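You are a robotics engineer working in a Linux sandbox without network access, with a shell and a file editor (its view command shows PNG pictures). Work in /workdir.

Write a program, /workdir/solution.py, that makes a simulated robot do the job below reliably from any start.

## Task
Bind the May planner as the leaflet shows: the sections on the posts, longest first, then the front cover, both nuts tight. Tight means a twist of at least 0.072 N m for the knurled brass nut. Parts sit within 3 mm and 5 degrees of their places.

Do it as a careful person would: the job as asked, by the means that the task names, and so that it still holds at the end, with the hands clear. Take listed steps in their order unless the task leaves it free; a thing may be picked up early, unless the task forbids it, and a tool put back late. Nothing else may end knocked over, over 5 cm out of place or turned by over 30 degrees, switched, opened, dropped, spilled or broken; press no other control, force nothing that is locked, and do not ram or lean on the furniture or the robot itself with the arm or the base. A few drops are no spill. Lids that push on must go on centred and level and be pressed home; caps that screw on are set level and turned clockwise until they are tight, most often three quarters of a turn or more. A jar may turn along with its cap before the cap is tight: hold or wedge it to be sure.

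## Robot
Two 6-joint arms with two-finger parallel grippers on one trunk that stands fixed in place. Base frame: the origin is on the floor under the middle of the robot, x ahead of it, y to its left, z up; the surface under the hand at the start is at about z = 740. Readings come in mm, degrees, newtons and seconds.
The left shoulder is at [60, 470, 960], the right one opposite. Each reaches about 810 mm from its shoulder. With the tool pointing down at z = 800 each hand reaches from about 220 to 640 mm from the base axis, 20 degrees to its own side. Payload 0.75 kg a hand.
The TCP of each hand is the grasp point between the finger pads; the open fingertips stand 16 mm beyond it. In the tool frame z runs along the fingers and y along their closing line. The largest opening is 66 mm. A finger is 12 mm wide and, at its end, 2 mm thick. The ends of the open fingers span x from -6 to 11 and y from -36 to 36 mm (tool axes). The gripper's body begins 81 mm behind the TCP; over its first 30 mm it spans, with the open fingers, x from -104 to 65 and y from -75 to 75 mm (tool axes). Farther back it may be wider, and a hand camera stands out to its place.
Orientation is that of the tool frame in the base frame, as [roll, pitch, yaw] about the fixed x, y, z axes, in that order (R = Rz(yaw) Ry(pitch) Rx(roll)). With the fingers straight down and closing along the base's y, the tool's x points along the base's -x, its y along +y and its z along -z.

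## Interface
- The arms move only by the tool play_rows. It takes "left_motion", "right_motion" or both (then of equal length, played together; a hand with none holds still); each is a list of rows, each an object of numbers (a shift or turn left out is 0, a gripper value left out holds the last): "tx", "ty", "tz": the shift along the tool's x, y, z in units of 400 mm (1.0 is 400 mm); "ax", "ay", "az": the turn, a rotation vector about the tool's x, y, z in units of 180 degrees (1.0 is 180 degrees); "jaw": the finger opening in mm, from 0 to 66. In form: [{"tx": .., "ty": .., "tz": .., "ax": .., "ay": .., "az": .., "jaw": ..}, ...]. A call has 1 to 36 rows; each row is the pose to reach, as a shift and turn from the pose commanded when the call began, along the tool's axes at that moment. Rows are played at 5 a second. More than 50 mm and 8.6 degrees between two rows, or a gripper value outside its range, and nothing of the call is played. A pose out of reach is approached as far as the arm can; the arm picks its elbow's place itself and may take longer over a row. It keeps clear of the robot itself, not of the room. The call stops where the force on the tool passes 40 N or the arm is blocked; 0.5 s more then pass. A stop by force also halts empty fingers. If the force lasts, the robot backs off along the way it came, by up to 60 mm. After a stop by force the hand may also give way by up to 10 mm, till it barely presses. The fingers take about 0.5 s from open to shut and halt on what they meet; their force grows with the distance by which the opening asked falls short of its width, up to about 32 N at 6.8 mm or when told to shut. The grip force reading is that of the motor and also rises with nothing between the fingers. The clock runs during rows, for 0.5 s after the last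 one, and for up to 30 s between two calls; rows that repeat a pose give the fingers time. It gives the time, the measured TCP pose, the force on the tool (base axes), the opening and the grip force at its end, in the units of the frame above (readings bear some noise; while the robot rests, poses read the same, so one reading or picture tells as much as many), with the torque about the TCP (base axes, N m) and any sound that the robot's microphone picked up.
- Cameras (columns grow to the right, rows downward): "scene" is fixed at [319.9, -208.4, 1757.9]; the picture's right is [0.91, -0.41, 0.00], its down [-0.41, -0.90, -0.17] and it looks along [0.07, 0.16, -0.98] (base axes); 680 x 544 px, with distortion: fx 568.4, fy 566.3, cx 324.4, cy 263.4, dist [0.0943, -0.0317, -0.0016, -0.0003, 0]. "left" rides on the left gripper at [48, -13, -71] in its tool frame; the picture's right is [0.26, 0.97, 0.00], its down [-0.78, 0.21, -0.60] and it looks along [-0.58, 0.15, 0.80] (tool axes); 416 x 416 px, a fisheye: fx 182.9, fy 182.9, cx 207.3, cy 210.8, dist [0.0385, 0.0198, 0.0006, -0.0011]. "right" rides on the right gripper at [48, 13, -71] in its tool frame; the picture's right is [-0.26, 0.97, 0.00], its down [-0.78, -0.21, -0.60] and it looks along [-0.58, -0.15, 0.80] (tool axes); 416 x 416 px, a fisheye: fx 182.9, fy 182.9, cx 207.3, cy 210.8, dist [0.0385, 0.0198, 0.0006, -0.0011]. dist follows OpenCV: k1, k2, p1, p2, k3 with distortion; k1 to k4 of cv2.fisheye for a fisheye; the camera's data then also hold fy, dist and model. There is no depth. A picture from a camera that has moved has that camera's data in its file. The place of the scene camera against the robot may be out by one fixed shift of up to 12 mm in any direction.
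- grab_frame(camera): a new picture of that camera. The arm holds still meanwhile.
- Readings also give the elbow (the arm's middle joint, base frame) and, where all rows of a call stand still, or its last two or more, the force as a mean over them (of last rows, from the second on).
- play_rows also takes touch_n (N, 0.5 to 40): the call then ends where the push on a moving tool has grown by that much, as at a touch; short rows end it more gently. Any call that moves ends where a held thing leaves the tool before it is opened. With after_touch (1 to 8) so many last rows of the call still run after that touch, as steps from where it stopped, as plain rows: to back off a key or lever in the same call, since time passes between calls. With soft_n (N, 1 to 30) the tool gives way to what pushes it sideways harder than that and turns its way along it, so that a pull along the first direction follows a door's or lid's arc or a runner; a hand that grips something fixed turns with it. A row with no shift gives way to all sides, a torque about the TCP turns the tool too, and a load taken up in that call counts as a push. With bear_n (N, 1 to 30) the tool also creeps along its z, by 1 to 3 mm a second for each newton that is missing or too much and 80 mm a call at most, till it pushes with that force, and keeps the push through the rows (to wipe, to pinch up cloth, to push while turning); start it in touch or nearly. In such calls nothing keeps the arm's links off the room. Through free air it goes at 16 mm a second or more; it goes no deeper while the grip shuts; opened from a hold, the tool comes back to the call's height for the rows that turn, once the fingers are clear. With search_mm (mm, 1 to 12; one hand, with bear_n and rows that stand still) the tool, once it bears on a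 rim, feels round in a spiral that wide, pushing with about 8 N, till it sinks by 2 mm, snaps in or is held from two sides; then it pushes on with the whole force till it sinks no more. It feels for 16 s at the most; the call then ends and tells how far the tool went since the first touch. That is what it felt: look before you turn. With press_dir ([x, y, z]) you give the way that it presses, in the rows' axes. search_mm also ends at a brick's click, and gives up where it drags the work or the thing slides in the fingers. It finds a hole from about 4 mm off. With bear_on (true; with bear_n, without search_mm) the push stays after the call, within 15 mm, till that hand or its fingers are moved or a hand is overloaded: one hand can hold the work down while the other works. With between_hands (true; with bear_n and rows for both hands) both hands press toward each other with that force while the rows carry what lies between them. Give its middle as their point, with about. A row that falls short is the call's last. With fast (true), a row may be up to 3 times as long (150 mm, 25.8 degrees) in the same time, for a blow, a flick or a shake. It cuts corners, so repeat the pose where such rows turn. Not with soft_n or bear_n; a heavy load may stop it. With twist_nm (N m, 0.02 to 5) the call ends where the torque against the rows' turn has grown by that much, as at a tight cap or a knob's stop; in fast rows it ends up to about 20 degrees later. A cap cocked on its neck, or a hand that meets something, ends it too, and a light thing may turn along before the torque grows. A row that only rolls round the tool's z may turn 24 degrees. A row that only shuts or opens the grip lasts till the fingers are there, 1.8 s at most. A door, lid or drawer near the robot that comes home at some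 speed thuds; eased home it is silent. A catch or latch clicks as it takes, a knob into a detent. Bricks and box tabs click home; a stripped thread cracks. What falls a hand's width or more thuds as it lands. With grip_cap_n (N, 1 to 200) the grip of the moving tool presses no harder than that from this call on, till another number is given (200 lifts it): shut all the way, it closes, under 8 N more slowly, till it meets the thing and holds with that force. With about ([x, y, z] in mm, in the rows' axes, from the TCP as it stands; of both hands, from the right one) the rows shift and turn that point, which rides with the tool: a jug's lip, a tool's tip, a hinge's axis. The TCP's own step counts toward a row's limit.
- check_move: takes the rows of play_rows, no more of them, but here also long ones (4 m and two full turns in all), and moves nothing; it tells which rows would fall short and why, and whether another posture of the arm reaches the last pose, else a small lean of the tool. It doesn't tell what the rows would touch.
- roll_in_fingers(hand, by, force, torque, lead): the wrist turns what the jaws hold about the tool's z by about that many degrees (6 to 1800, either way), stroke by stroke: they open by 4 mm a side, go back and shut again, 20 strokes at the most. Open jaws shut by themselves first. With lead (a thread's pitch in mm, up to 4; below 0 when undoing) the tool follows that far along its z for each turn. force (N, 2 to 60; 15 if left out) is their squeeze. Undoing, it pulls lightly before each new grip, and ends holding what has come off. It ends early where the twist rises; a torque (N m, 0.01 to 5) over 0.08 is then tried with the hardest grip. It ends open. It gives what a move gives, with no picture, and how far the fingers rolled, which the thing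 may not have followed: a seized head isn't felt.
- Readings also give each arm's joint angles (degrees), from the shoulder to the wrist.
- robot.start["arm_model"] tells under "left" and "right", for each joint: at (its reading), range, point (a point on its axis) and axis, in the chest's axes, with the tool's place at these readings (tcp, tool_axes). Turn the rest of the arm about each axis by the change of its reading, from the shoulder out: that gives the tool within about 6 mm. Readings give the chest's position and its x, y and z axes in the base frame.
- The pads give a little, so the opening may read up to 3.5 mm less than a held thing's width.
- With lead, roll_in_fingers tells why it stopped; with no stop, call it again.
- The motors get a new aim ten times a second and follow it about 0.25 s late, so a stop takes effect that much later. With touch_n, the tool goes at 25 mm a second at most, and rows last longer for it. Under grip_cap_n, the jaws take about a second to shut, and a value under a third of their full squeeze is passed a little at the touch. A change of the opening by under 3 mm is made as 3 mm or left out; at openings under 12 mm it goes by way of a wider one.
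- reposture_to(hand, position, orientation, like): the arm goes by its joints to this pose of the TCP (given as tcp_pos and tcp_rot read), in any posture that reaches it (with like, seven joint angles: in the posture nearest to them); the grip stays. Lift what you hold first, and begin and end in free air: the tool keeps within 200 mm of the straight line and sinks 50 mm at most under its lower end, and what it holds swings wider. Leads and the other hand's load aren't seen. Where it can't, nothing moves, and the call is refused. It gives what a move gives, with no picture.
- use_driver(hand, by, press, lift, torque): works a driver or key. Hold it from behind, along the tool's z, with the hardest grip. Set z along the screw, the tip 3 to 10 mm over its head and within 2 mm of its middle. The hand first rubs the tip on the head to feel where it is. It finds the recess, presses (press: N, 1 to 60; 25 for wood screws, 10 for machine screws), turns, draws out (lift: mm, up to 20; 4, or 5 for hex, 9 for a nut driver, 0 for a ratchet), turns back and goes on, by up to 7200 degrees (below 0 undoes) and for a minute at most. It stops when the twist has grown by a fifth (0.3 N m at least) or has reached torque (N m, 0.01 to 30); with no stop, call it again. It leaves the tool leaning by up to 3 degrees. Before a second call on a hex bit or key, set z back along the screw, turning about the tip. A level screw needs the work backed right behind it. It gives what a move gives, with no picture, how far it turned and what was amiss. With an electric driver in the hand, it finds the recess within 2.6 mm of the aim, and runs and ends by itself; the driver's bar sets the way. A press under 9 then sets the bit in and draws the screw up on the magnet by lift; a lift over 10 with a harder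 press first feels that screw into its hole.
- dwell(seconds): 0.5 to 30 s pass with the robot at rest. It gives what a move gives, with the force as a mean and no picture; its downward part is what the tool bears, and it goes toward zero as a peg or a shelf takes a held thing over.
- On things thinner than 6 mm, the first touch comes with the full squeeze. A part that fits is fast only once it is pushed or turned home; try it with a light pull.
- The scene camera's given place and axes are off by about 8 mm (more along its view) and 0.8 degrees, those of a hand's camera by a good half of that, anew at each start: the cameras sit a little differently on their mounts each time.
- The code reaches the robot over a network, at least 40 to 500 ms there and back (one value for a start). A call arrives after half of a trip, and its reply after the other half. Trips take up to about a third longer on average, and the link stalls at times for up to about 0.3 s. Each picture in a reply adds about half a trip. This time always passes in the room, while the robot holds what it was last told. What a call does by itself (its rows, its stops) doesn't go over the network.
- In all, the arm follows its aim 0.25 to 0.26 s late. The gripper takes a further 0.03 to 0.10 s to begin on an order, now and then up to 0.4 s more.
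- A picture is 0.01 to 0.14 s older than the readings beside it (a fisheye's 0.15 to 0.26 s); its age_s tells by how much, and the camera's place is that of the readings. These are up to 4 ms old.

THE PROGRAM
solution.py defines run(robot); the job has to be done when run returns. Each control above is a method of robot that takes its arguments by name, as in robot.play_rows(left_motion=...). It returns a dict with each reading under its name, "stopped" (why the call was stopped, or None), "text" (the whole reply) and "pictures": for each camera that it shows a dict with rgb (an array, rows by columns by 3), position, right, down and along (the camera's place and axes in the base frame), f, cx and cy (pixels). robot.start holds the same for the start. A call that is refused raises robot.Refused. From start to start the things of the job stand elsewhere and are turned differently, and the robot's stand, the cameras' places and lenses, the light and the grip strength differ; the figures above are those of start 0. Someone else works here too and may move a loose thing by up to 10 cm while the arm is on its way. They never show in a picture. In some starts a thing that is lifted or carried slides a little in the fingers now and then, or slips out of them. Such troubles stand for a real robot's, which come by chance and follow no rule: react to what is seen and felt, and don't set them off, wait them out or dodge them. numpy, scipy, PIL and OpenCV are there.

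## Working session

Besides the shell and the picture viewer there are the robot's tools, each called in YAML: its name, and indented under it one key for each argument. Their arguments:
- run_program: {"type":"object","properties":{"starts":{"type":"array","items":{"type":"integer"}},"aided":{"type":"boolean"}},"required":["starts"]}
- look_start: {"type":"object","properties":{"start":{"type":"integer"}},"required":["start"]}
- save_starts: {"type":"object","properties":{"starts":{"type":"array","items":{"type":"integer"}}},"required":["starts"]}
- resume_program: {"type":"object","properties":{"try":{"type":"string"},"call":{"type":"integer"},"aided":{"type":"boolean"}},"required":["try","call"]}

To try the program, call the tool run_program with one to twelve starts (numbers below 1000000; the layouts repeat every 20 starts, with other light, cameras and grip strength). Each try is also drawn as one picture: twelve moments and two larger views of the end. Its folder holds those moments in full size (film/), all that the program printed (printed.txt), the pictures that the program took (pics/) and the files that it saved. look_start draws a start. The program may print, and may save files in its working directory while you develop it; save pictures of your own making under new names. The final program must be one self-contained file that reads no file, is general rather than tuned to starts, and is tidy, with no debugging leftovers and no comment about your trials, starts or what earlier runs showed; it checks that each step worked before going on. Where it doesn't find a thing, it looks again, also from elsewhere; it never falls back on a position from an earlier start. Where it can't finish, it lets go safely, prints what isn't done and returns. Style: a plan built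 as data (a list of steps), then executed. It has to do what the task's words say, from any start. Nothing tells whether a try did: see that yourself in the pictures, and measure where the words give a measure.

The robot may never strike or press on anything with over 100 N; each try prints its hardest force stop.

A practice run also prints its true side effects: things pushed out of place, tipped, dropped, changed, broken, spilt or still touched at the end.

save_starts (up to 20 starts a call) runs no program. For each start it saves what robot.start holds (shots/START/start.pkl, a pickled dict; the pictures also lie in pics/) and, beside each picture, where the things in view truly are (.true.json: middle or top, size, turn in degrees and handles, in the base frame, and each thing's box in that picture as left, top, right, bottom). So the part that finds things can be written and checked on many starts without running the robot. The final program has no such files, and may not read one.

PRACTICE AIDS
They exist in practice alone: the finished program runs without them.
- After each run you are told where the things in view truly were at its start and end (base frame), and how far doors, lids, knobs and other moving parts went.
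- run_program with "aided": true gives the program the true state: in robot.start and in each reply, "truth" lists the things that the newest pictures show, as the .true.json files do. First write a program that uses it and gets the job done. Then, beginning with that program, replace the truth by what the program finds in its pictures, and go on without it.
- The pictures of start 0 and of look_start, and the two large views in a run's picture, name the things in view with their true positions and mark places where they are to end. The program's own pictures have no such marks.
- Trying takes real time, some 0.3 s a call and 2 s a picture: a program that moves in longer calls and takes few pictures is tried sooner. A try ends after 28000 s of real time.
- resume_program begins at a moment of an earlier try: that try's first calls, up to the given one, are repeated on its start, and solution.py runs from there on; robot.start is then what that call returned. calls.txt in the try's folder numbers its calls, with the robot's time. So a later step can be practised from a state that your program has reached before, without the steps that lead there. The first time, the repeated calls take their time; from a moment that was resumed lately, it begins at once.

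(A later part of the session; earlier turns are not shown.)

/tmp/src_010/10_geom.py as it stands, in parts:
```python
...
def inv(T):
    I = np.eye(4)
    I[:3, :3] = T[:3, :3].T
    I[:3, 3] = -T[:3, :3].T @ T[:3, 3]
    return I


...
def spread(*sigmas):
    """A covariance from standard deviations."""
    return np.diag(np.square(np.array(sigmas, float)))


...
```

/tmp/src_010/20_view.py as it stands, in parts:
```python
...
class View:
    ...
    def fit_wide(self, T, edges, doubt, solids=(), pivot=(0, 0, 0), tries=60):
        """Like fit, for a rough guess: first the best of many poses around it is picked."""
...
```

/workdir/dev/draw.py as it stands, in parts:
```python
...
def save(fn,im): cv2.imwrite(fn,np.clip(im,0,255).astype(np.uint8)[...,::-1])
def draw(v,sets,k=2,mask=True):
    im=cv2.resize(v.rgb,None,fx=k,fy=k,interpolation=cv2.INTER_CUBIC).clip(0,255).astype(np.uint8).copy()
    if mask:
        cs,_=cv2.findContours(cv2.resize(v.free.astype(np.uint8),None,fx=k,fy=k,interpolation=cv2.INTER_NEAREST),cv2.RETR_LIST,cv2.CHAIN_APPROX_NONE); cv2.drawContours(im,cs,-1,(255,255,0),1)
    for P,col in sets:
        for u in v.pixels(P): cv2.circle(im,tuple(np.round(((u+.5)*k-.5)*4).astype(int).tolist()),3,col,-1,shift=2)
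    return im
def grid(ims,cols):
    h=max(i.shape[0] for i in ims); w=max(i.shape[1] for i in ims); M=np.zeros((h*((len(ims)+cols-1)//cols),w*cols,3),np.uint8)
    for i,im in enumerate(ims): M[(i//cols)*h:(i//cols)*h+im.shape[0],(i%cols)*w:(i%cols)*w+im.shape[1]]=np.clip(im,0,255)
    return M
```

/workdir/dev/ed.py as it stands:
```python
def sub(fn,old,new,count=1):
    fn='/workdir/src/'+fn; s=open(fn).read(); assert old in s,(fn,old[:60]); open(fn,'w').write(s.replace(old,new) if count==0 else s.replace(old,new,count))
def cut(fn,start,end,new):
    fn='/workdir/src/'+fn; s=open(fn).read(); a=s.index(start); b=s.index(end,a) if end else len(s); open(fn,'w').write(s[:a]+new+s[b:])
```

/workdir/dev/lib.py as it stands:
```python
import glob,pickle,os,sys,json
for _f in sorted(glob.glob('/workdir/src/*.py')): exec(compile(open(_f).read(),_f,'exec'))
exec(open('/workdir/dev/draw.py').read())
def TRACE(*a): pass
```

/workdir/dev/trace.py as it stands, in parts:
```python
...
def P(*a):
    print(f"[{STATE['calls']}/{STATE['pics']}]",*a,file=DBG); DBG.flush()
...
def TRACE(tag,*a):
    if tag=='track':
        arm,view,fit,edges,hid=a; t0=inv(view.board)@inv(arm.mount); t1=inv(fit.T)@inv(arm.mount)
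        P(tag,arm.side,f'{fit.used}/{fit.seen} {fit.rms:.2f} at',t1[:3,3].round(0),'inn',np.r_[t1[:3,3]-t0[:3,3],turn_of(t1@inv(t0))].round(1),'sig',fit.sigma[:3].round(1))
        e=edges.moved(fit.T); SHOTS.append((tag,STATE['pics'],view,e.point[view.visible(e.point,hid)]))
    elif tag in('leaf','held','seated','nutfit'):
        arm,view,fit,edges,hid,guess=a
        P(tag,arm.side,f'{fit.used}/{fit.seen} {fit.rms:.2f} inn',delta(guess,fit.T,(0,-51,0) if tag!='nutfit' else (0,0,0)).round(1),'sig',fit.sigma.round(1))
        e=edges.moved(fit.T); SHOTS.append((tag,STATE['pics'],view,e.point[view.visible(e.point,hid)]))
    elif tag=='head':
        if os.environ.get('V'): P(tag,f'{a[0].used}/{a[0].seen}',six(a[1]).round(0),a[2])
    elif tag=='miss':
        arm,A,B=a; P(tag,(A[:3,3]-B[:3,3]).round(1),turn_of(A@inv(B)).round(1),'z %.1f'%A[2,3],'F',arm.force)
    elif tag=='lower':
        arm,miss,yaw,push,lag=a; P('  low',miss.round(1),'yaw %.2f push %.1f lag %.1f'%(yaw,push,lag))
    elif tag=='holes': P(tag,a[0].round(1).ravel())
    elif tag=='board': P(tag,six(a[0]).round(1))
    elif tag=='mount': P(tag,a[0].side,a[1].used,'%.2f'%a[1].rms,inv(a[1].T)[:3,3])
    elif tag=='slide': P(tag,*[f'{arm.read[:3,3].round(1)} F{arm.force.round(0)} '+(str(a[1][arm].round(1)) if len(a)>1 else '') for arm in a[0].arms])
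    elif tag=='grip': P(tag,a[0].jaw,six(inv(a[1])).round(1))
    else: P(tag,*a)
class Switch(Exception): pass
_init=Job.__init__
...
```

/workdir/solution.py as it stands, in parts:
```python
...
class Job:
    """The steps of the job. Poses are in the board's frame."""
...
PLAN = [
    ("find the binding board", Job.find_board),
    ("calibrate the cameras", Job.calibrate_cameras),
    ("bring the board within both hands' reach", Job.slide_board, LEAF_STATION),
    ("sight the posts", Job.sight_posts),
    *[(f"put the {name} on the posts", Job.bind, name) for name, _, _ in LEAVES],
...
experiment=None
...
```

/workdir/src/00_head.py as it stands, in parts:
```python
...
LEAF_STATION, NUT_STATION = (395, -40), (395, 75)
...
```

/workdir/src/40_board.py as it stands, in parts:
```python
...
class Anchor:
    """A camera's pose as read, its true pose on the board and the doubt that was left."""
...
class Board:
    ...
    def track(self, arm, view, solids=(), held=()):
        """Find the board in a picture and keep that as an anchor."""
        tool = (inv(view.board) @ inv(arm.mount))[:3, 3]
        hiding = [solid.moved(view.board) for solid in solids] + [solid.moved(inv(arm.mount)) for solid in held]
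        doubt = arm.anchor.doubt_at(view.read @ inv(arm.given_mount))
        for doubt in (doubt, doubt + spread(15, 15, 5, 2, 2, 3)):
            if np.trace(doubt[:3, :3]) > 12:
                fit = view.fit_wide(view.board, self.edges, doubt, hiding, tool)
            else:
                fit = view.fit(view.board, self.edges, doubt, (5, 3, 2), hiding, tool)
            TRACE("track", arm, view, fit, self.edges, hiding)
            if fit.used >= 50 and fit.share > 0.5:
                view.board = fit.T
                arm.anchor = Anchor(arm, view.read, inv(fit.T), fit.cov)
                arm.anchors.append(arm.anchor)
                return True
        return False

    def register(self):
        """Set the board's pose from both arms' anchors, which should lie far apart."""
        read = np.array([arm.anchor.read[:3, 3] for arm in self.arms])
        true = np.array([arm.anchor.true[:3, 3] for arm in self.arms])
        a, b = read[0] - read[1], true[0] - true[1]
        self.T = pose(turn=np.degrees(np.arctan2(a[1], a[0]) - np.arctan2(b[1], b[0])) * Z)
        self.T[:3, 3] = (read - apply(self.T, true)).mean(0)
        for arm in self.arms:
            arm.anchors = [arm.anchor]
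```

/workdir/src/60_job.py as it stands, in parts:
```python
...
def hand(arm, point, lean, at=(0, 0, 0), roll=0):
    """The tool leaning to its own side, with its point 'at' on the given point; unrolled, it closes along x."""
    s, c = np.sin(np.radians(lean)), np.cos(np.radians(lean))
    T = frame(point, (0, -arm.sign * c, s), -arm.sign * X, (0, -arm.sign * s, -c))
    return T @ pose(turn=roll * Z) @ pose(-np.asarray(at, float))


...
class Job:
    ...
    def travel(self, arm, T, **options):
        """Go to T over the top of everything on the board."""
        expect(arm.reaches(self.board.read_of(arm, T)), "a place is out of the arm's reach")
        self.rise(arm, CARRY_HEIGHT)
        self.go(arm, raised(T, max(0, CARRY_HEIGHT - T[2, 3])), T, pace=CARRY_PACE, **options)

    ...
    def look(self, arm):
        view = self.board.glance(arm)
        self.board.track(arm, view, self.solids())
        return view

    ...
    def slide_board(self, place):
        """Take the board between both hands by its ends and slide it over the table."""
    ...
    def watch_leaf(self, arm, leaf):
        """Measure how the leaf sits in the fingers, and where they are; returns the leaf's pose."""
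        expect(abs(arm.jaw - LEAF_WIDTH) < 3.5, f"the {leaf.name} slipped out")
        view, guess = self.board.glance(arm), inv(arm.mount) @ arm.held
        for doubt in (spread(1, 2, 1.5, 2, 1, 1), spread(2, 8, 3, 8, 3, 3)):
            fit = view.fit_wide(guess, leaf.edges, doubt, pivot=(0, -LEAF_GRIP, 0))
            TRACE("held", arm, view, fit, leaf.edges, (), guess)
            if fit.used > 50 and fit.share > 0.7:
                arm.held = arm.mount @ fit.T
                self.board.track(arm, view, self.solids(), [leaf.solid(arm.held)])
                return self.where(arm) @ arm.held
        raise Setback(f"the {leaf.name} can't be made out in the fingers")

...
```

```bash
cd /workdir; sed -n '/sight the posts/,$p' runs/012_start0/dbg.txt | grep -v " low " | cut -c1-150 | grep -v "] leaf\|] grip" | head -110
```

```text
[30/10] step sight the posts
[32/11] track left 285/306 0.16 at [ 53.  54. 121.] inn [ 2.6  2.9 -0.6 -0.1 -0.1 -0.8] sig [0.1 0.1 0.1]
[34/12] track left 225/244 0.14 at [53. 47. 76.] inn [ 0.8  0.7 -0.3  0.  -0.1  0.3] sig [0.1 0.1 0.1]
[39/13] track right 293/328 0.21 at [ 45.  48. 128.] inn [-3.6 16.8  6.3  0.6 -0.  -0.8] sig [0.1 0.1 0.1]
[41/14] track right 225/238 0.17 at [48. 30. 76.] inn [-0.2 -0.2  0.   0.  -0.1  0.6] sig [0.1 0.1 0.1]
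[44/14] step put the blue section on the posts
[56/16] STOPPED play_rows stopped in row 5 (left hand): the held thing left the tool; the commanded pose is now the measured one
[56/16] SETBACK stopped in row 5 (left hand): the held thing left the tool; the commanded pose is now the measured one
[62/17] track left 86/109 0.17 at [  1. 376. 175.] inn [0.2 0.1 0.2 0.  0.  0. ] sig [0.5 0.3 0.2]
[78/20] held left 130/138 0.09 inn [ 0.6 -0.7 -0.2 -0.3  0.9 -1.1] sig [0.  0.1 0.1 0.1 0.2 0. ]
[78/20] track left 94/108 0.11 at [55. 56. 87.] inn [-0.1 -0.   0.1  0.   0.2 -0. ] sig [0.2 0.5 0.1]
[80/21] held left 132/137 0.14 inn [ 0.  -0.1 -0.   0.   0.1  0. ] sig [0.  0.1 0.1 0.1 0.2 0. ]
[80/21] track left 83/97 0.13 at [51. 49. 75.] inn [0.  0.1 0.1 0.  0.  0. ] sig [0.2 0.3 0.1]
[91/22] held left 126/137 0.18 inn [ 0.   0.  -0.  -0.2  0.1 -0. ] sig [0.  0.1 0.1 0.1 0.2 0. ]
[91/22] track left 73/85 0.12 at [49. 51. 60.] inn [-0.2  0.1 -0.1 -0.  -0.1  0.1] sig [0.3 0.6 0.2]
[91/22] holes [-0.2  1.2 -6.8 -0.3  1.2 -7.6]
[105/23] track left 146/164 0.13 at [49. 49. 72.] inn [-0.1 -0.2 -0.3 -0.   0.   0.1] sig [0.1 0.1 0.1]
[105/23] seated left 184/192 0.18 inn [-0.8 -0.2  1.  -0.2 -0.2  0.2] sig [0.  0.1 0.1 0.1 0.4 0. ]
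[108/23] step put the purple section on the posts
[122/26] held right 160/179 0.18 inn [ 0.   1.5  0.5  0.4 -1.   1.1] sig [0.  0.1 0.1 0.1 0.2 0. ]
[122/26] track right 69/100 0.17 at [45. 48. 92.] inn [-0.3 -0.1  0.2  0.   0.1 -0.4] sig [0.6 0.7 0.3]
[124/27] held right 165/180 0.21 inn [ 0.  -0.1  0.2  0.2 -0.1 -0. ] sig [0.  0.1 0.1 0.1 0.2 0. ]
[124/27] track right 40/64 0.08 at [50. 29. 75.] inn [ 0.  0. -0. -0. -0. -0.] sig [0.2 0.3 0.2]
[124/27] track right 40/80 0.34 at [57. 29. 73.] inn [ 7.2 -0.3 -2.3 -1.3  2.2 -0.8] sig [ 5.6 14.9  3. ]
[133/28] held right 170/180 0.17 inn [-0.   0.1 -0.1 -0.2 -0.1 -0. ] sig [0.  0.1 0.1 0.1 0.2 0. ]
[133/28] track right 55/73 0.13 at [49. 30. 61.] inn [-0.3  0.  -0.2 -0.1 -0.  -0. ] sig [0.1 0.6 0.2]
[133/28] holes [-1.4 -0.3 -5.  -1.3 -0.3 -5.8]
[146/29] track right 142/174 0.12 at [49. 28. 69.] inn [ 0.4 -0.2 -0.8 -0.   0.  -0. ] sig [0.1 0.1 0.1]
[146/29] seated right 182/202 0.15 inn [-0.3 -0.5  1.4 -0.2  0.1 -0.4] sig [0.  0.1 0.1 0.1 0.4 0. ]
[149/29] step put the orange section on the posts
[163/32] held right 166/170 0.17 inn [-2.6  0.2 -0.3 -0.1 -0.5  1.6] sig [0.  0.1 0.1 0.1 0.2 0. ]
[163/32] track right 96/124 0.15 at [ 44.  46. 100.] inn [ 0.8 -0.1  0.1 -0.   0.1  0. ] sig [0.3 0.8 0.2]
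[165/33] held right 169/170 0.20 inn [ 0.   0.  -0.   0.   0.1 -0. ] sig [0.  0.1 0.1 0.1 0.2 0. ]
[165/33] track right 38/64 0.09 at [49. 31. 72.] inn [ 0.1 -0.   0.4  0.1  0.1  0. ] sig [0.3 0.3 0.2]
[165/33] track right 51/146 0.27 at [ 48. -20.  74.] inn [ -0.9 -51.1   2.7  -1.3   0.2  -0.8] sig [0.6 2.  0.4]
[173/34] held right 165/170 0.17 inn [-0.  -0.1  0.1  0.4 -0.1 -0.1] sig [0.  0.1 0.1 0.1 0.2 0. ]
[173/34] track right 44/63 0.09 at [49. 31. 63.] inn [-0.3 -0.   0.3  0.   0.1 -0.1] sig [0.2 0.4 0.2]
[173/34] track right 45/69 0.24 at [51. 31. 63.] inn [ 1.2 -0.1  1.  -1.2  0.8 -0.8] sig [ 0.5 15.   0.5]
[173/34] holes [ 0.  -1.  -4.3 -0.4 -1.  -4.9]
[184/35] track right 144/174 0.12 at [51. 34. 76.] inn [ 0.1 -0.4  0.1 -0.   0.  -0.1] sig [0.1 0.1 0.1]
[184/35] seated right 191/192 0.22 inn [ 0.7  0.2  1.6  0.3  0.5 -0.5] sig [0.  0.1 0.1 0.1 0.3 0. ]
[187/35] step put the yellow section on the posts
[199/38] held left 128/138 0.15 inn [-0.5 -0.3 -0.3 -0.1  0.  -0.3] sig [0.  0.1 0.1 0.1 0.2 0. ]
[199/38] track left 109/123 0.11 at [54. 50. 97.] inn [-0.1 -0.1  0.1 -0.  -0.  -0.1] sig [0.2 0.7 0.1]
[201/39] held left 130/138 0.14 inn [ 0. -0.  0.  0.  0. -0.] sig [0.  0.1 0.1 0.1 0.2 0. ]
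[201/39] track left 94/107 0.11 at [52. 51. 78.] inn [-0.1  0.   0.3 -0.   0.1  0.1] sig [0.2 0.3 0.1]
[213/40] held left 138/141 0.20 inn [ 0.   0.1  0.   0.1  0.  -0. ] sig [0.  0.1 0.1 0.1 0.2 0. ]
[213/40] track left 90/102 0.10 at [50. 49. 61.] inn [ 0.3  0.1  0.3  0.  -0.1  0.1] sig [0.2 0.5 0.1]
[213/40] holes [ 0.4  0.1 -6.1  0.5  0.1 -5.5]
[223/41] track left 131/144 0.13 at [49. 50. 71.] inn [ 0.1 -0.1  0.2  0.   0.  -0. ] sig [0.1 0.2 0.1]
[223/41] seated left 169/183 0.18 inn [ 0.6  0.3  0.7 -0.2  0.5  0.3] sig [0.  0.1 0.1 0.1 0.3 0. ]
[226/41] step put the green section on the posts
[241/44] held left 132/152 0.16 inn [ 0.1 -0.1 -0.  -0.2  0.3 -0.8] sig [0.  0.1 0.1 0.1 0.2 0. ]
[241/44] track left 105/119 0.11 at [54. 55. 85.] inn [-0.2 -0.   0.1 -0.  -0.1 -0. ] sig [0.1 0.5 0.1]
[243/45] held left 135/152 0.18 inn [-0.  -0.1  0.   0.   0.   0. ] sig [0.  0.1 0.1 0.1 0.2 0. ]
[243/45] track left 102/116 0.10 at [49. 49. 76.] inn [ 0.3  0.1  0.4  0.  -0.  -0. ] sig [0.1 0.2 0.1]
[253/46] held left 124/151 0.19 inn [ 0.   0.  -0.  -0.3  0.1 -0. ] sig [0.  0.1 0.1 0.1 0.2 0. ]
[253/46] track left 86/99 0.11 at [49. 51. 61.] inn [ 0.2 -0.   0.   0.  -0.   0.1] sig [0.2 0.4 0.1]
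[253/46] holes [-0.7  1.1 -6.  -0.7  1.1 -6.3]
[262/47] track left 120/136 0.12 at [48. 51. 70.] inn [-0.2  0.   0.   0.  -0.  -0. ] sig [0.1 0.2 0.1]
[262/47] seated left 145/175 0.26 inn [ 0.4  0.4  0.9 -0.2  0.2  0. ] sig [0.  0.1 0.1 0.1 0.3 0. ]
[265/47] step put the red section on the posts
[278/50] held right 129/141 0.25 inn [-1.2  0.5 -0.   0.   0.3  0.4] sig [0.  0.1 0.1 0.1 0.3 0. ]
[278/50] track right 171/200 0.13 at [ 42.  50. 103.] inn [-0.3  0.8  0.  -0.  -0.1 -0. ] sig [0.2 0.2 0.1]
[280/51] held right 133/141 0.22 inn [ 0.  -0.  -0.   0.   0.1 -0. ] sig [0.  0.1 0.1 0.1 0.2 0. ]
[280/51] track right 108/129 0.11 at [51. 28. 77.] inn [ 0.2  0.2  0.2  0.1 -0.1  0.1] sig [0.2 0.2 0.1]
[292/52] held right 120/141 0.24 inn [-0.  -0.   0.1 -0.3 -0.3 -0. ] sig [0.  0.1 0.1 0.1 0.3 0. ]
[292/52] track right 105/118 0.13 at [49. 30. 61.] inn [-0.2  0.  -0.   0.1 -0.   0.2] sig [0.1 0.3 0.1]
[292/52] holes [-1.2  0.2 -4.4 -1.2  0.2 -5.8]
[300/53] track right 125/152 0.11 at [51. 29. 71.] inn [ 0.2  0.2 -0.  -0.  -0.1  0.1] sig [0.1 0.2 0.1]
[300/53] seated right 163/163 0.18 inn [0.4 0.4 1.1 0.1 0.  0.1] sig [0.  0.1 0.1 0.1 0.3 0. ]
[303/53] step put the pink section on the posts
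[319/56] held right 120/131 0.32 inn [-1.9  0.9 -0.  -0.2 -0.6 -0.1] sig [0.  0.1 0.1 0.1 0.2 0. ]
[319/56] track right 160/189 0.14 at [42. 48. 94.] inn [-0.3 -0.2 -0.4 -0.   0.   0.1] sig [0.2 0.2 0.1]
[321/57] held right 125/131 0.19 inn [-0.1 -0.1 -0.2  0.4 -0.3 -0.2] sig [0.  0.1 0.1 0.1 0.2 0. ]
[321/57] track right 107/128 0.10 at [51. 29. 74.] inn [-0.1 -0.1 -0.2 -0.  -0.1 -0. ] sig [0.2 0.2 0.1]
[332/58] held right 124/131 0.16 inn [ 0.  -0.   0.1  0.1  0.1  0. ] sig [0.  0.1 0.1 0.1 0.2 0. ]
[332/58] track right 100/114 0.10 at [50. 30. 60.] inn [ 0.1 -0.1 -0.1 -0.  -0.  -0.1] sig [0.1 0.2 0.1]
[332/58] holes [-0.6 -0.1 -4.5 -0.7 -0.1 -6. ]
[336/59] track right 124/156 0.12 at [49. 29. 71.] inn [-0.1  0.   0.2 -0.  -0.1  0. ] sig [0.1 0.2 0.1]
[336/59] seated right 152/152 0.17 inn [-0.4  0.1  0.7  0.   0.4 -0.5] sig [0.  0.1 0.1 0.1 0.3 0. ]
[339/59] step put the front cover on the posts
[353/62] held left 110/127 0.22 inn [ 0.9  0.1  0.1 -0.3 -0.4  0.5] sig [0.  0.1 0.1 0.1 0.2 0. ]
[353/62] track left 158/172 0.12 at [55. 53. 92.] inn [-0.1 -0.1  0.2 -0.  -0.1 -0. ] sig [0.1 0.2 0.1]
[355/63] held left 107/127 0.26 inn [ 0.  -0.   0.  -0.   0.1 -0. ] sig [0.  0.1 0.1 0.1 0.2 0. ]
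[355/63] track left 104/118 0.11 at [50. 49. 74.] inn [ 0.5 -0.   1.  -0.1 -0.1 -0.1] sig [0.1 0.3 0.1]
[363/64] held left 87/126 0.19 inn [ 0.  -0.1  0.   0.1  0.1 -0. ] sig [0.  0.1 0.1 0.1 0.3 0. ]
[363/64] held left 87/126 0.19 inn [ 0.  -0.1  0.   0.1  0.1 -0. ] sig [0.  0.1 0.1 0.1 0.3 0. ]
[363/64] SETBACK the front cover can't be made out in the fingers
[380/65] track left 115/135 0.12 at [ -4. 374. 174.] inn [ 0.1 -0.3  0.2  0.1  0.1  0.1] sig [0.4 0.2 0.2]
[398/68] held left 108/125 0.23 inn [-1.3 -0.   0.2 -0.2  0.1 -0. ] sig [0.  0.1 0.1 0.1 0.2 0. ]
[398/68] track left 143/157 0.10 at [54. 55. 92.] inn [-0.1 -0.1 -0.1  0.   0.  -0. ] sig [0.1 0.2 0.1]
[400/69] held left 104/125 0.23 inn [ 0.  -0.   0.1  0.  -0.2 -0. ] sig [0.  0.1 0.1 0.1 0.2 0. ]
[400/69] track left 107/121 0.11 at [52. 48. 75.] inn [ 0.1 -0.1  0.2 -0.   0.1 -0. ] sig [0.1 0.2 0.1]
[410/70] held left 93/125 0.24 inn [ 0.1 -0.1 -0.   0.1  0.2 -0. ] sig [0.  0.1 0.1 0.1 0.2 0. ]
[410/70] track left 87/100 0.11 at [51. 48. 60.] inn [ 0.   0.   0.3  0.   0.  -0. ] sig [0.1 0.5 0.1]
[410/70] holes [ 0.9 -0.7 -5.   1.2 -0.7 -5.5]
[417/71] track left 121/136 0.13 at [49. 50. 69.] inn [ 0.1 -0.   0.2  0.   0.   0. ] sig [0.1 0.3 0.1]
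[417/71] seated left 97/146 0.12 inn [ 0.2  0.3 -0.1 -0.1 -0.   0.2] sig [0.  0.2 0.1 0.2 0.3 0.1]
```

```bash
cd /workdir; sed -n '/purple/,/orange/p' runs/012_start0/dbg.txt | grep " low " | cut -c1-150 
```

```text
[113/25]   low [0.3 0.5 8.3] yaw 0.16 push 0.0 lag 0.0
[114/25]   low [-0.8 -1.   5.5] yaw 0.17 push -1.4 lag 0.5
[115/25]   low [ 1.5 -0.8  3.4] yaw -0.51 push -1.8 lag 0.0
[116/25]   low [ 0.  -0.7  1.4] yaw -0.15 push -1.8 lag 0.0
[117/25]   low [-0.5 -0.7  0. ] yaw -0.19 push -1.2 lag 0.0
[124/27]   low [-0.3 -0.5 14.4] yaw 0.31 push 0.0 lag 0.0
[125/27]   low [-0.1 -0.7  8.8] yaw 0.32 push 1.0 lag 0.0
[126/27]   low [1.4 0.5 9.1] yaw 0.07 push -0.6 lag 2.3
[127/27]   low [-0.4 -0.4  5.1] yaw -0.12 push -0.6 lag 0.7
[128/27]   low [-0.4 -0.5  4.8] yaw -0.12 push -0.3 lag 0.3
[129/27]   low [-0.2 -0.6  3.6] yaw -0.19 push -1.1 lag 0.5
[130/27]   low [0.8 0.1 1.7] yaw -0.25 push -1.0 lag 0.0
[131/27]   low [0.9 0.1 1.2] yaw -0.25 push 0.2 lag 1.0
[132/27]   low [-0.3  0.2 -0.2] yaw 0.04 push 1.3 lag 0.7
[133/28]   low [-1.3 -0.3 25.4] yaw 0.06 push 0.0 lag 0.0
[134/28]   low [-0.6  0.1 22.9] yaw 0.11 push -0.9 lag 1.1
[135/28]   low [-0.5 -0.3 18.2] yaw 0.13 push -1.4 lag 0.0
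[136/28]   low [-0.4 -0.2 13.7] yaw 0.14 push -0.9 lag 0.0
[137/28]   low [ 0.6  0.2 11. ] yaw -0.01 push -1.0 lag 0.7
[138/28]   low [1.2 0.4 8.8] yaw -0.05 push -1.7 lag 1.8
[139/28]   low [1.4 0.6 7.2] yaw -0.04 push 0.2 lag 3.3
[140/28]   low [-0.2 -0.8  1.9] yaw 0.00 push 0.9 lag 0.9
[141/28]   low [-0.2 -0.8  1.8] yaw 0.00 push 2.2 lag 2.6
[142/28]   low [0.5 0.1 1.8] yaw -0.06 push 3.6 lag 3.9
[143/28]   low [ 0.6 -0.   0.4] yaw -0.12 push 5.6 lag 3.5
```

```bash
cd /workdir; python - <<'E'
s=open('/workdir/dev/trace.py').read()
a=s.index('class Switch')
s=s[:a]+'''
class Packer(pickle.Pickler):
    def persistent_id(s,o):
        if isinstance(o,Recorder): return 'robot'
        if isinstance(o,type) and globals().get(o.__name__) is o and o.__name__[0].isupper() and o.__name__ not in('Rotation','ConvexHull'): return o.__name__
class Unpacker(pickle.Unpickler):
    def persistent_load(s,k): return STATE['robot'] if k=='robot' else globals()[k]
def snap():
    with open(STATE.get('dir','.')+f"/snap_{STATE['calls']}.pkl",'wb') as f:
        Packer(f).dump((STATE['done'],STATE['calls'],STATE['pics'],STATE['job'].__dict__))
_init=Job.__init__
def _keep(self,robot):
    STATE['job']=self; _init(self,robot)
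    if STATE.get('snap'):
        done,STATE['calls'],STATE['pics'],d=Unpacker(open(STATE['snap'],'rb')).load()
        for old,new in zip(d['arms'],self.arms):
            for k,v in new.__dict__.items(): old.__dict__.setdefault(k,v)
        for n,old in d['leaves'].items():
            for k,v in self.leaves[n].__dict__.items():
                if k!='T': setattr(old,k,v)
        d['board'].edges=self.board.edges
        self.__dict__.update(d); STATE['done']=done; del PLAN[:done]
        if globals().get('experiment'): PLAN[:]=[('experiment',experiment)]
Job.__init__=_keep
class Recorder:
    def __init__(s,robot,past=(),snap=None):
        s.robot=robot; s.past=list(past); s.log=[]
        if s.past: _,kw,s.start=s.past.pop(0); snap=kw.get('snap')
        elif snap: s.start=load_log(os.path.dirname(snap)+'/log.pkl')[0][2]
        else: s.start=robot.start
        STATE.update(snap=snap,robot=s,done=0)
        s.log.append(('start',{'snap':snap},s.start)); s.Refused=getattr(robot,'Refused',RuntimeError)
    def __getattr__(s,name):
        def call(**kw):
            if s.past:
                n,_,r=s.past.pop(0)
                if n!=name: raise SystemExit(f'replay diverged: {n} vs {name}')
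            elif s.robot is None: raise SystemExit('replay over')
            else: r=getattr(s.robot,name)(**kw)
            STATE['calls']+=1; STATE['pics']+=name=='grab_frame'
            s.log.append((name,kw,r))
            for l in r['text'].split('\\n'):
                if any(w in l for w in('sound','heard','micro')): P('SOUND',l)
            return r
        return call
    def dump(s):
        out=[]
        for n,kw,r in s.log:
            r=dict(r); r['pictures']={c:dict(p,rgb=cv2.imencode('.png',p['rgb'])[1]) for c,p in r.get('pictures',{}).items() if c!='scene'}; out.append((n,kw,r))
        pickle.dump(out,open('log.pkl','wb'))
def load_log(fn):
    L=pickle.load(open(fn,'rb'))
    for n,kw,r in L:
        for p in r['pictures'].values(): p['rgb']=cv2.imdecode(p['rgb'],1)
    return L
_run=run
def run(robot):
    rec=Recorder(robot,snap=SNAP)
    try: _run(rec); snap()
    except Exception: P(traceback.format_exc()); print(traceback.format_exc()[-400:])
    finally: rec.dump()
'''
s=s.replace("    elif tag=='board'","    elif tag=='step': P(tag,*a); snap(); STATE['done']+=1\n    elif tag=='board'")
open('/workdir/dev/trace.py','w').write(s)
E
cat > dev/build.py <<'E'
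# usage: build.py [final | RUN NCALLS [experiment.py]]
import sys,glob,re,os
src=''.join(open(f).read() for f in sorted(glob.glob('/workdir/src/*.py')))
if len(sys.argv)>1 and sys.argv[1]=='final':
    src=''.join(l for l in src.splitlines(True) if not l.strip().startswith('TRACE('))
else:
    snap=f'/workdir/runs/{sys.argv[1]}/snap_{sys.argv[2]}.pkl' if len(sys.argv)>2 else None
    assert not snap or os.path.exists(snap),snap
    src+='\nnp.set_printoptions(precision=2,suppress=True,linewidth=200)\nSNAP=%r\n'%(snap,)+open('/workdir/dev/trace.py').read()
    if len(sys.argv)>3: src+='\n'+open(sys.argv[3]).read()
compile(src,'solution.py','exec'); open('/workdir/solution.py','w').write(src)
E
cat > dev/replay.py <<'E'
# usage: replay.py RUN [pics cols scale]: replays offline with the run's own solution.py (env NEW=1: with src), writes /tmp/dbg.txt and /tmp/m.png
import os,sys; os.environ['DBG']='/tmp/dbg.txt'
def boot(name):
    if os.environ.get('NEW'):
        exec(open('/workdir/dev/lib.py').read(),globals()); exec(compile(open('/workdir/dev/trace.py').read(),'trace','exec'),globals())
        if os.environ.get('EXP'): exec(open(os.environ['EXP']).read(),globals())
    else:
        exec(compile(open(f'/workdir/runs/{name}/solution.py').read(),'solution','exec'),globals()); exec(open('/workdir/dev/draw.py').read(),globals())
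    np.set_printoptions(precision=2,suppress=True,linewidth=200)
def replay(name):
    os.makedirs('/tmp/snaps',exist_ok=True); STATE['dir']='/tmp/snaps'
    try: _run(Recorder(None,load_log(f'/workdir/runs/{name}/log.pkl'))); snap()
    except SystemExit as e: P(e)
def show(pics,cols=4,k=1,out='/tmp/m.png'):
    ims=[]
    for n in pics:
        sh=[s for s in SHOTS if s[1]==n]
        if not sh: continue
        im=draw(sh[0][2],[(s[3],(255,0,0) if s[0]=='track' else (0,0,255)) for s in sh],k,False); cv2.putText(im,str(n),(5,20),0,.7,(255,255,255),2); ims.append(im)
    save(out,grid(ims,cols))
if __name__=='__main__':
    if os.path.exists('/tmp/m.png'): os.remove('/tmp/m.png')
    boot(sys.argv[1]); replay(sys.argv[1])
    if len(sys.argv)>2: show(eval(sys.argv[2]),int(sys.argv[3]),int(sys.argv[4]))
E
time NEW=1 python dev/replay.py 012_start0 "[27,34,63,64,66,71]" 3 1; ls /tmp/snaps; cp /tmp/snaps/snap_420.pkl runs/012_start0/; cat dev/draw.py
```

```text
Trying to put the blue section on the posts: stopped in row 5 (left hand): the held thing left the tool; the commanded pose is now the measured one
Trying to put the front cover on the posts: the front cover can't be made out in the fingers
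The planner is bound.
snap_0.pkl
snap_108.pkl
snap_13.pkl
snap_149.pkl
snap_187.pkl
snap_226.pkl
snap_265.pkl
snap_30.pkl
snap_303.pkl
snap_339.pkl
snap_4.pkl
snap_420.pkl
snap_44.pkl
np.set_printoptions(precision=2,suppress=True,linewidth=200)
def save(fn,im): cv2.imwrite(fn,np.clip(im,0,255).astype(np.uint8)[...,::-1])
def draw(v,sets,k=2,mask=True):
    im=cv2.resize(v.rgb,None,fx=k,fy=k,interpolation=cv2.INTER_CUBIC).clip(0,255).astype(np.uint8).copy()
    if mask:
        cs,_=cv2.findContours(cv2.resize(v.free.astype(np.uint8),None,fx=k,fy=k,interpolation=cv2.INTER_NEAREST),cv2.RETR_LIST,cv2.CHAIN_APPROX_NONE); cv2.drawContours(im,cs,-1,(255,255,0),1)
    for P,col in sets:
        for u in v.pixels(P): cv2.circle(im,tuple(np.round(((u+.5)*k-.5)*4).astype(int).tolist()),3,col,-1,shift=2)
    return im
def grid(ims,cols):
    h=max(i.shape[0] for i in ims); w=max(i.shape[1] for i in ims); M=np.zeros((h*((len(ims)+cols-1)//cols),w*cols,3),np.uint8)
    for i,im in enumerate(ims): M[(i//cols)*h:(i//cols)*h+im.shape[0],(i%cols)*w:(i%cols)*w+im.shape[1]]=np.clip(im,0,255)
    return M
real	0m15.945s
user	0m15.370s
sys	0m0.527s
```

View /tmp/m.png

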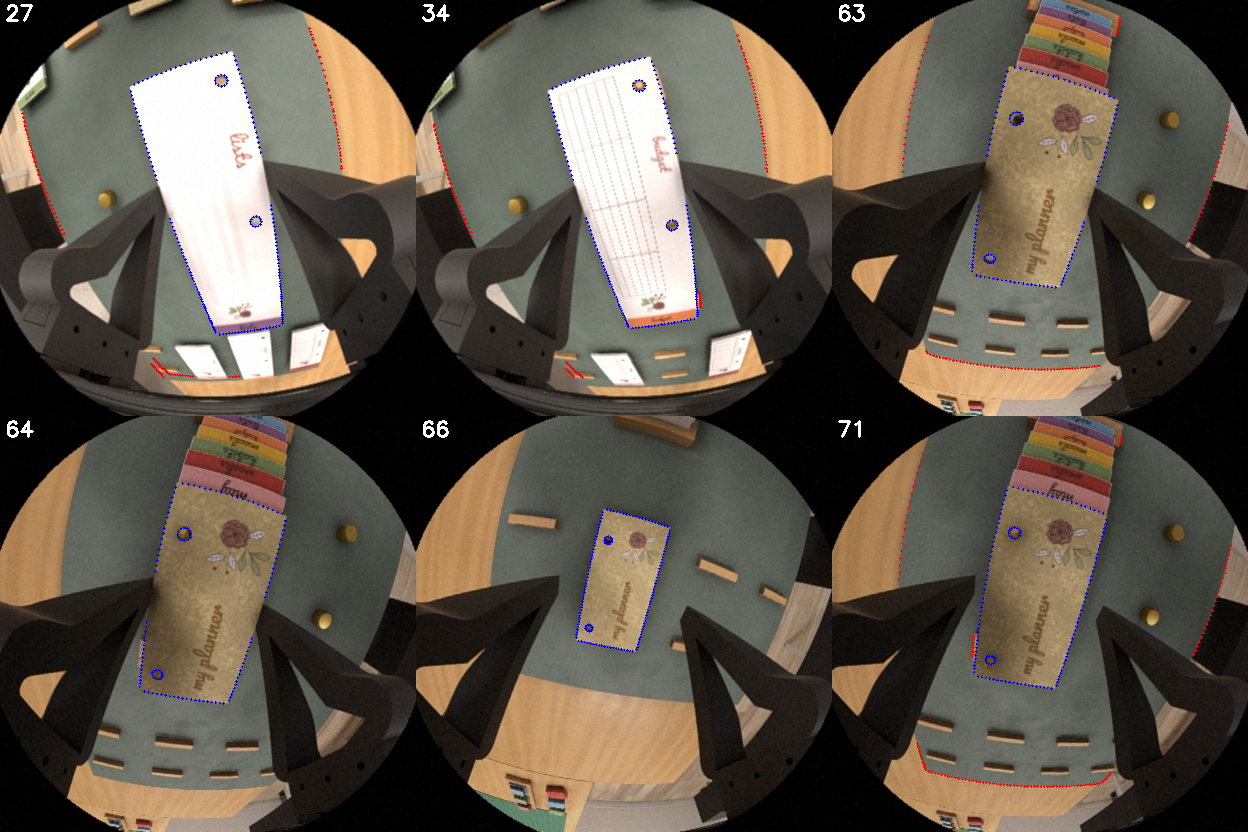

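```bash
cd /workdir; python - <<'E'
exec(open('/workdir/dev/ed.py').read())
cut('40_board.py','        for doubt in (doubt, doubt + spread(15','    def register','''        for doubt, least in ((doubt, 35), (doubt + spread(15, 15, 5, 2, 2, 3), 80)):
            if np.trace(doubt[:3, :3]) > 12:
                fit = view.fit_wide(view.board, self.edges, doubt, hiding, tool)
            else:
                fit = view.fit(view.board, self.edges, doubt, (5, 3, 2), hiding, tool)
            TRACE("track", arm, view, fit, self.edges, hiding)
            if fit.used >= least and fit.share > 0.5:
                view.board = fit.T
                arm.anchor = Anchor(arm, view.read, inv(fit.T), fit.cov)
                arm.anchors.append(arm.anchor)
                return True
        return False

''')
sub('60_job.py','if fit.used > 50 and fit.share > 0.7:','if fit.used > 50 and fit.share > 0.55:')
E
cat > dev/e7.py <<'E'
def experiment(job):
    job.slide_board(NUT_STATION); arm=job.left
    for p,h in (((-60,40),110),((-60,40),50),((-60,40),32),((-60,-40),50),((68,12),110),((68,12),80),((68,86),110),((68,86),80)):
        job.travel(arm,hand(arm,(*p,h),0,roll=90),jaw=40); job.look(arm); P('q',np.degrees(arm.q))
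E
python dev/build.py 012_start0 420 dev/e7.py
```

```text
(no output)
```

resume_program:
  try: "012_start0"
  call: 420

```text
start 0: the program ran to its end; ended at 844 s after 44 calls; force stops 0; side effects: none; picture: runs/013_start0/film.png
truly, at the start (base frame, mm): blue planner section middle [397.0, 230.0, 760.0], turned -90.0 degrees; purple planner section middle [313.0, -280.0, 760.0], turned -90.0 degrees; orange planner section middle [483.0, -280.0, 760.0], turned -90.0 degrees; yellow planner section middle [567.0, 230.0, 760.0], turned -90.0 degrees; green planner section middle [312.0, 230.0, 760.0], turned -90.0 degrees; red planner section middle [568.0, -280.0, 760.0], turned -90.0 degrees; pink planner section middle [398.0, -280.0, 760.0], turned -90.0 degrees; planner front cover middle [482.0, 230.0, 759.0], turned -90.0 degrees; knurled brass nut middle [380.0, 15.0, 755.0], turned 90.0 degrees; knurled brass nut middle [380.0, -65.0, 755.0], turned 90.0 degrees; binding board middle [440.0, -25.0, 752.0], turned -90.0 degrees; planner back board middle [490.0, -25.0, 781.0], turned -90.0 degrees
truly, at the end (base frame, mm): blue planner section middle [444.0, 76.0, 766.0], turned -90.0 degrees; purple planner section middle [444.0, 82.0, 770.0], turned -91.0 degrees; orange planner section middle [444.0, 88.0, 774.0], turned -91.0 degrees; yellow planner section middle [444.0, 94.0, 778.0], turned -90.0 degrees; green planner section middle [444.0, 100.0, 782.0], turned -90.0 degrees; red planner section middle [444.0, 106.0, 786.0], turned -90.0 degrees; pink planner section middle [445.0, 112.0, 790.0], turned -90.0 degrees; planner front cover middle [445.0, 118.0, 793.0], turned -90.0 degrees; knurled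 brass nut middle [335.0, 115.0, 755.0], turned 90.0 degrees; knurled brass nut middle [334.0, 35.0, 755.0], turned 89.0 degrees; planner back board middle [444.0, 74.0, 781.0], turned -90.0 degrees; binding board middle [394.0, 74.0, 752.0], turned -90.0 degrees; binding leaflet middle [803.0, -57.0, 873.0], turned -77.0 degrees
The planner is bound.
```

```bash
cd /workdir; cut -c1-170 runs/013_start0/dbg.txt | grep -v slide; python dev/replay.py 013_start0 "[75,76,78,79,80,81]" 3 1 >/dev/null; ls runs/013_start0/pics | head -20
```

```text
[420/71] step experiment
[440/73] track left 116/141 0.11 at [ -3. 368. 177.] inn [-5.4  1.7 -0.5  0.1  0.2  0.1] sig [0.6 0.3 0.2]
[440/73] track right 130/146 0.11 at [   5. -388.  173.] inn [-2.7  7.7  0.9  0.1  0.1 -0.1] sig [0.5 0.3 0.3]
[440/73] board [394.   75.3 748.7   0.    0.   -0.2]
[442/74] track left 86/97 0.09 at [-58.  45. 103.] inn [-1.7  5.6 -4.  -0.3 -0.7 -0.1] sig [0.7 0.4 0.6]
[442/74] q [53.64 26.99 93.05 -4.3  59.55 52.39]
[444/75] track left 11/11 0.05 at [-60.  40.  51.] inn [ 0.   0.   0.3  0.2 -0.1 -0. ] sig [1.4 1.3 1.2]
[444/75] track left 11/11 0.09 at [-56.  34.  41.] inn [  3.8  -5.3 -10.2   2.2  -1.   -1.5] sig [11.6 14.   4.4]
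[444/75] q [53.65 33.2  93.66 -3.06 53.19 51.24]
[448/76] track left 4/4 0.04 at [-58.  38.  35.] inn [0.  0.1 0.3 0.2 0.  0. ] sig [1.8 1.7 1.6]
[448/76] track left 5/5 0.03 at [-58.  39.  35.] inn [-0.   0.6  0.3  0.2  0.1 -0.1] sig [15.1 14.4  4.9]
[448/76] q [53.5  35.36 93.53 -2.82 50.84 51.02]
[452/77] track left 17/17 0.10 at [-58. -40.  51.] inn [ 0.1  0.1  0.5 -0.1 -0.   0.2] sig [2.3 2.3 1.9]
[452/77] track left 17/17 0.18 at [-54. -22.  48.] inn [ 4.1 18.4 -1.8 -0.5 -0.1 -0.2] sig [12.1 14.   4.4]
[452/77] q [58.73 44.42 72.33 -2.56 63.13 55.94]
[456/78] track left 106/107 0.14 at [ 69.  11. 115.] inn [ 2.  -0.9  0.8 -0.4  0.3 -0.9] sig [0.2 0.2 0.1]
[456/78] q [44.58 48.45 51.74 -1.82 79.57 41.06]
[458/79] track left 94/94 0.09 at [69. 11. 80.] inn [ 0.2  0.2 -0.1  0.   0.   0.2] sig [0.1 0.2 0.1]
[458/79] q [45.05 50.48 54.59 -2.89 74.69 42.58]
[462/80] track left 120/120 0.10 at [ 65.  85. 112.] inn [-1.4 -0.3 -0.2  0.1 -0.   0.5] sig [0.2 0.1 0.1]
[462/80] q [39.19 36.67 74.04 -2.88 68.86 37.08]
[464/81] track left 56/56 0.08 at [69. 85. 82.] inn [ 0.5  0.6  0.3  0.  -0.1  0.2] sig [0.2 0.2 0.3]
[464/81] q [38.99 39.84 74.38 -2.91 65.55 36.95]
492_left.json
492_left.png
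493_right.json
493_right.png
495_left.json
495_left.png
498_left.json
498_left.png
502_left.json
502_left.png
506_left.json
506_left.png
510_left.json
510_left.png
512_left.json
512_left.png
516_left.json
516_left.png
518_left.json
518_left.png
```

View /tmp/m.png

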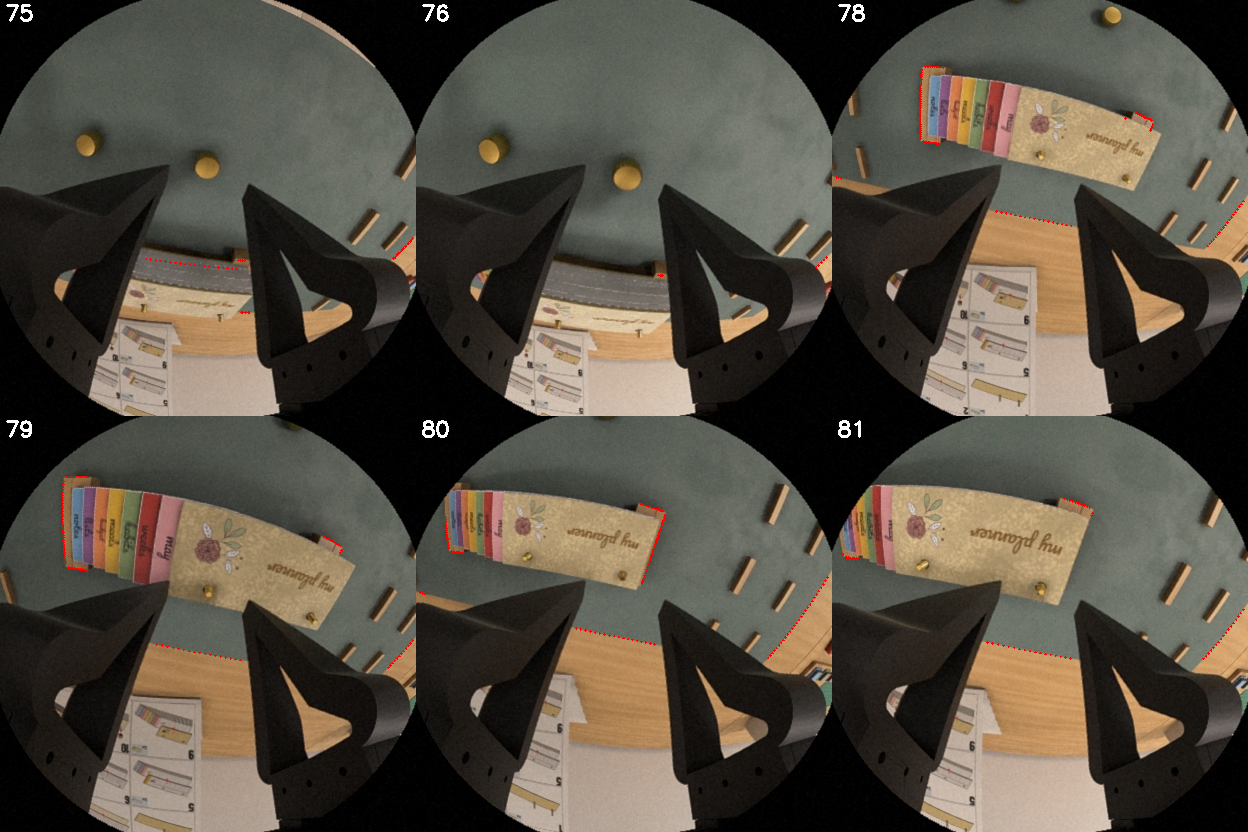

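```bash
cd /workdir; rm /tmp/m.png; python - <<'E'
import cv2,numpy as np
P='/workdir/runs/013_start0/pics/'
def crop(f,u,v,r=25,k=8): 
    return cv2.resize(cv2.imread(P+f+'_left.png')[v-r:v+r,u-r:u+r],None,fx=k,fy=k,interpolation=cv2.INTER_CUBIC)
cv2.imwrite('/tmp/m.png',np.vstack([np.hstack([crop('502',211,175),crop('502',77,150),crop('512',209,175)]),np.hstack([crop('512',312,203),crop('518',208,173),crop('518',91,149)])]))
E
```

```text
(no output)
```

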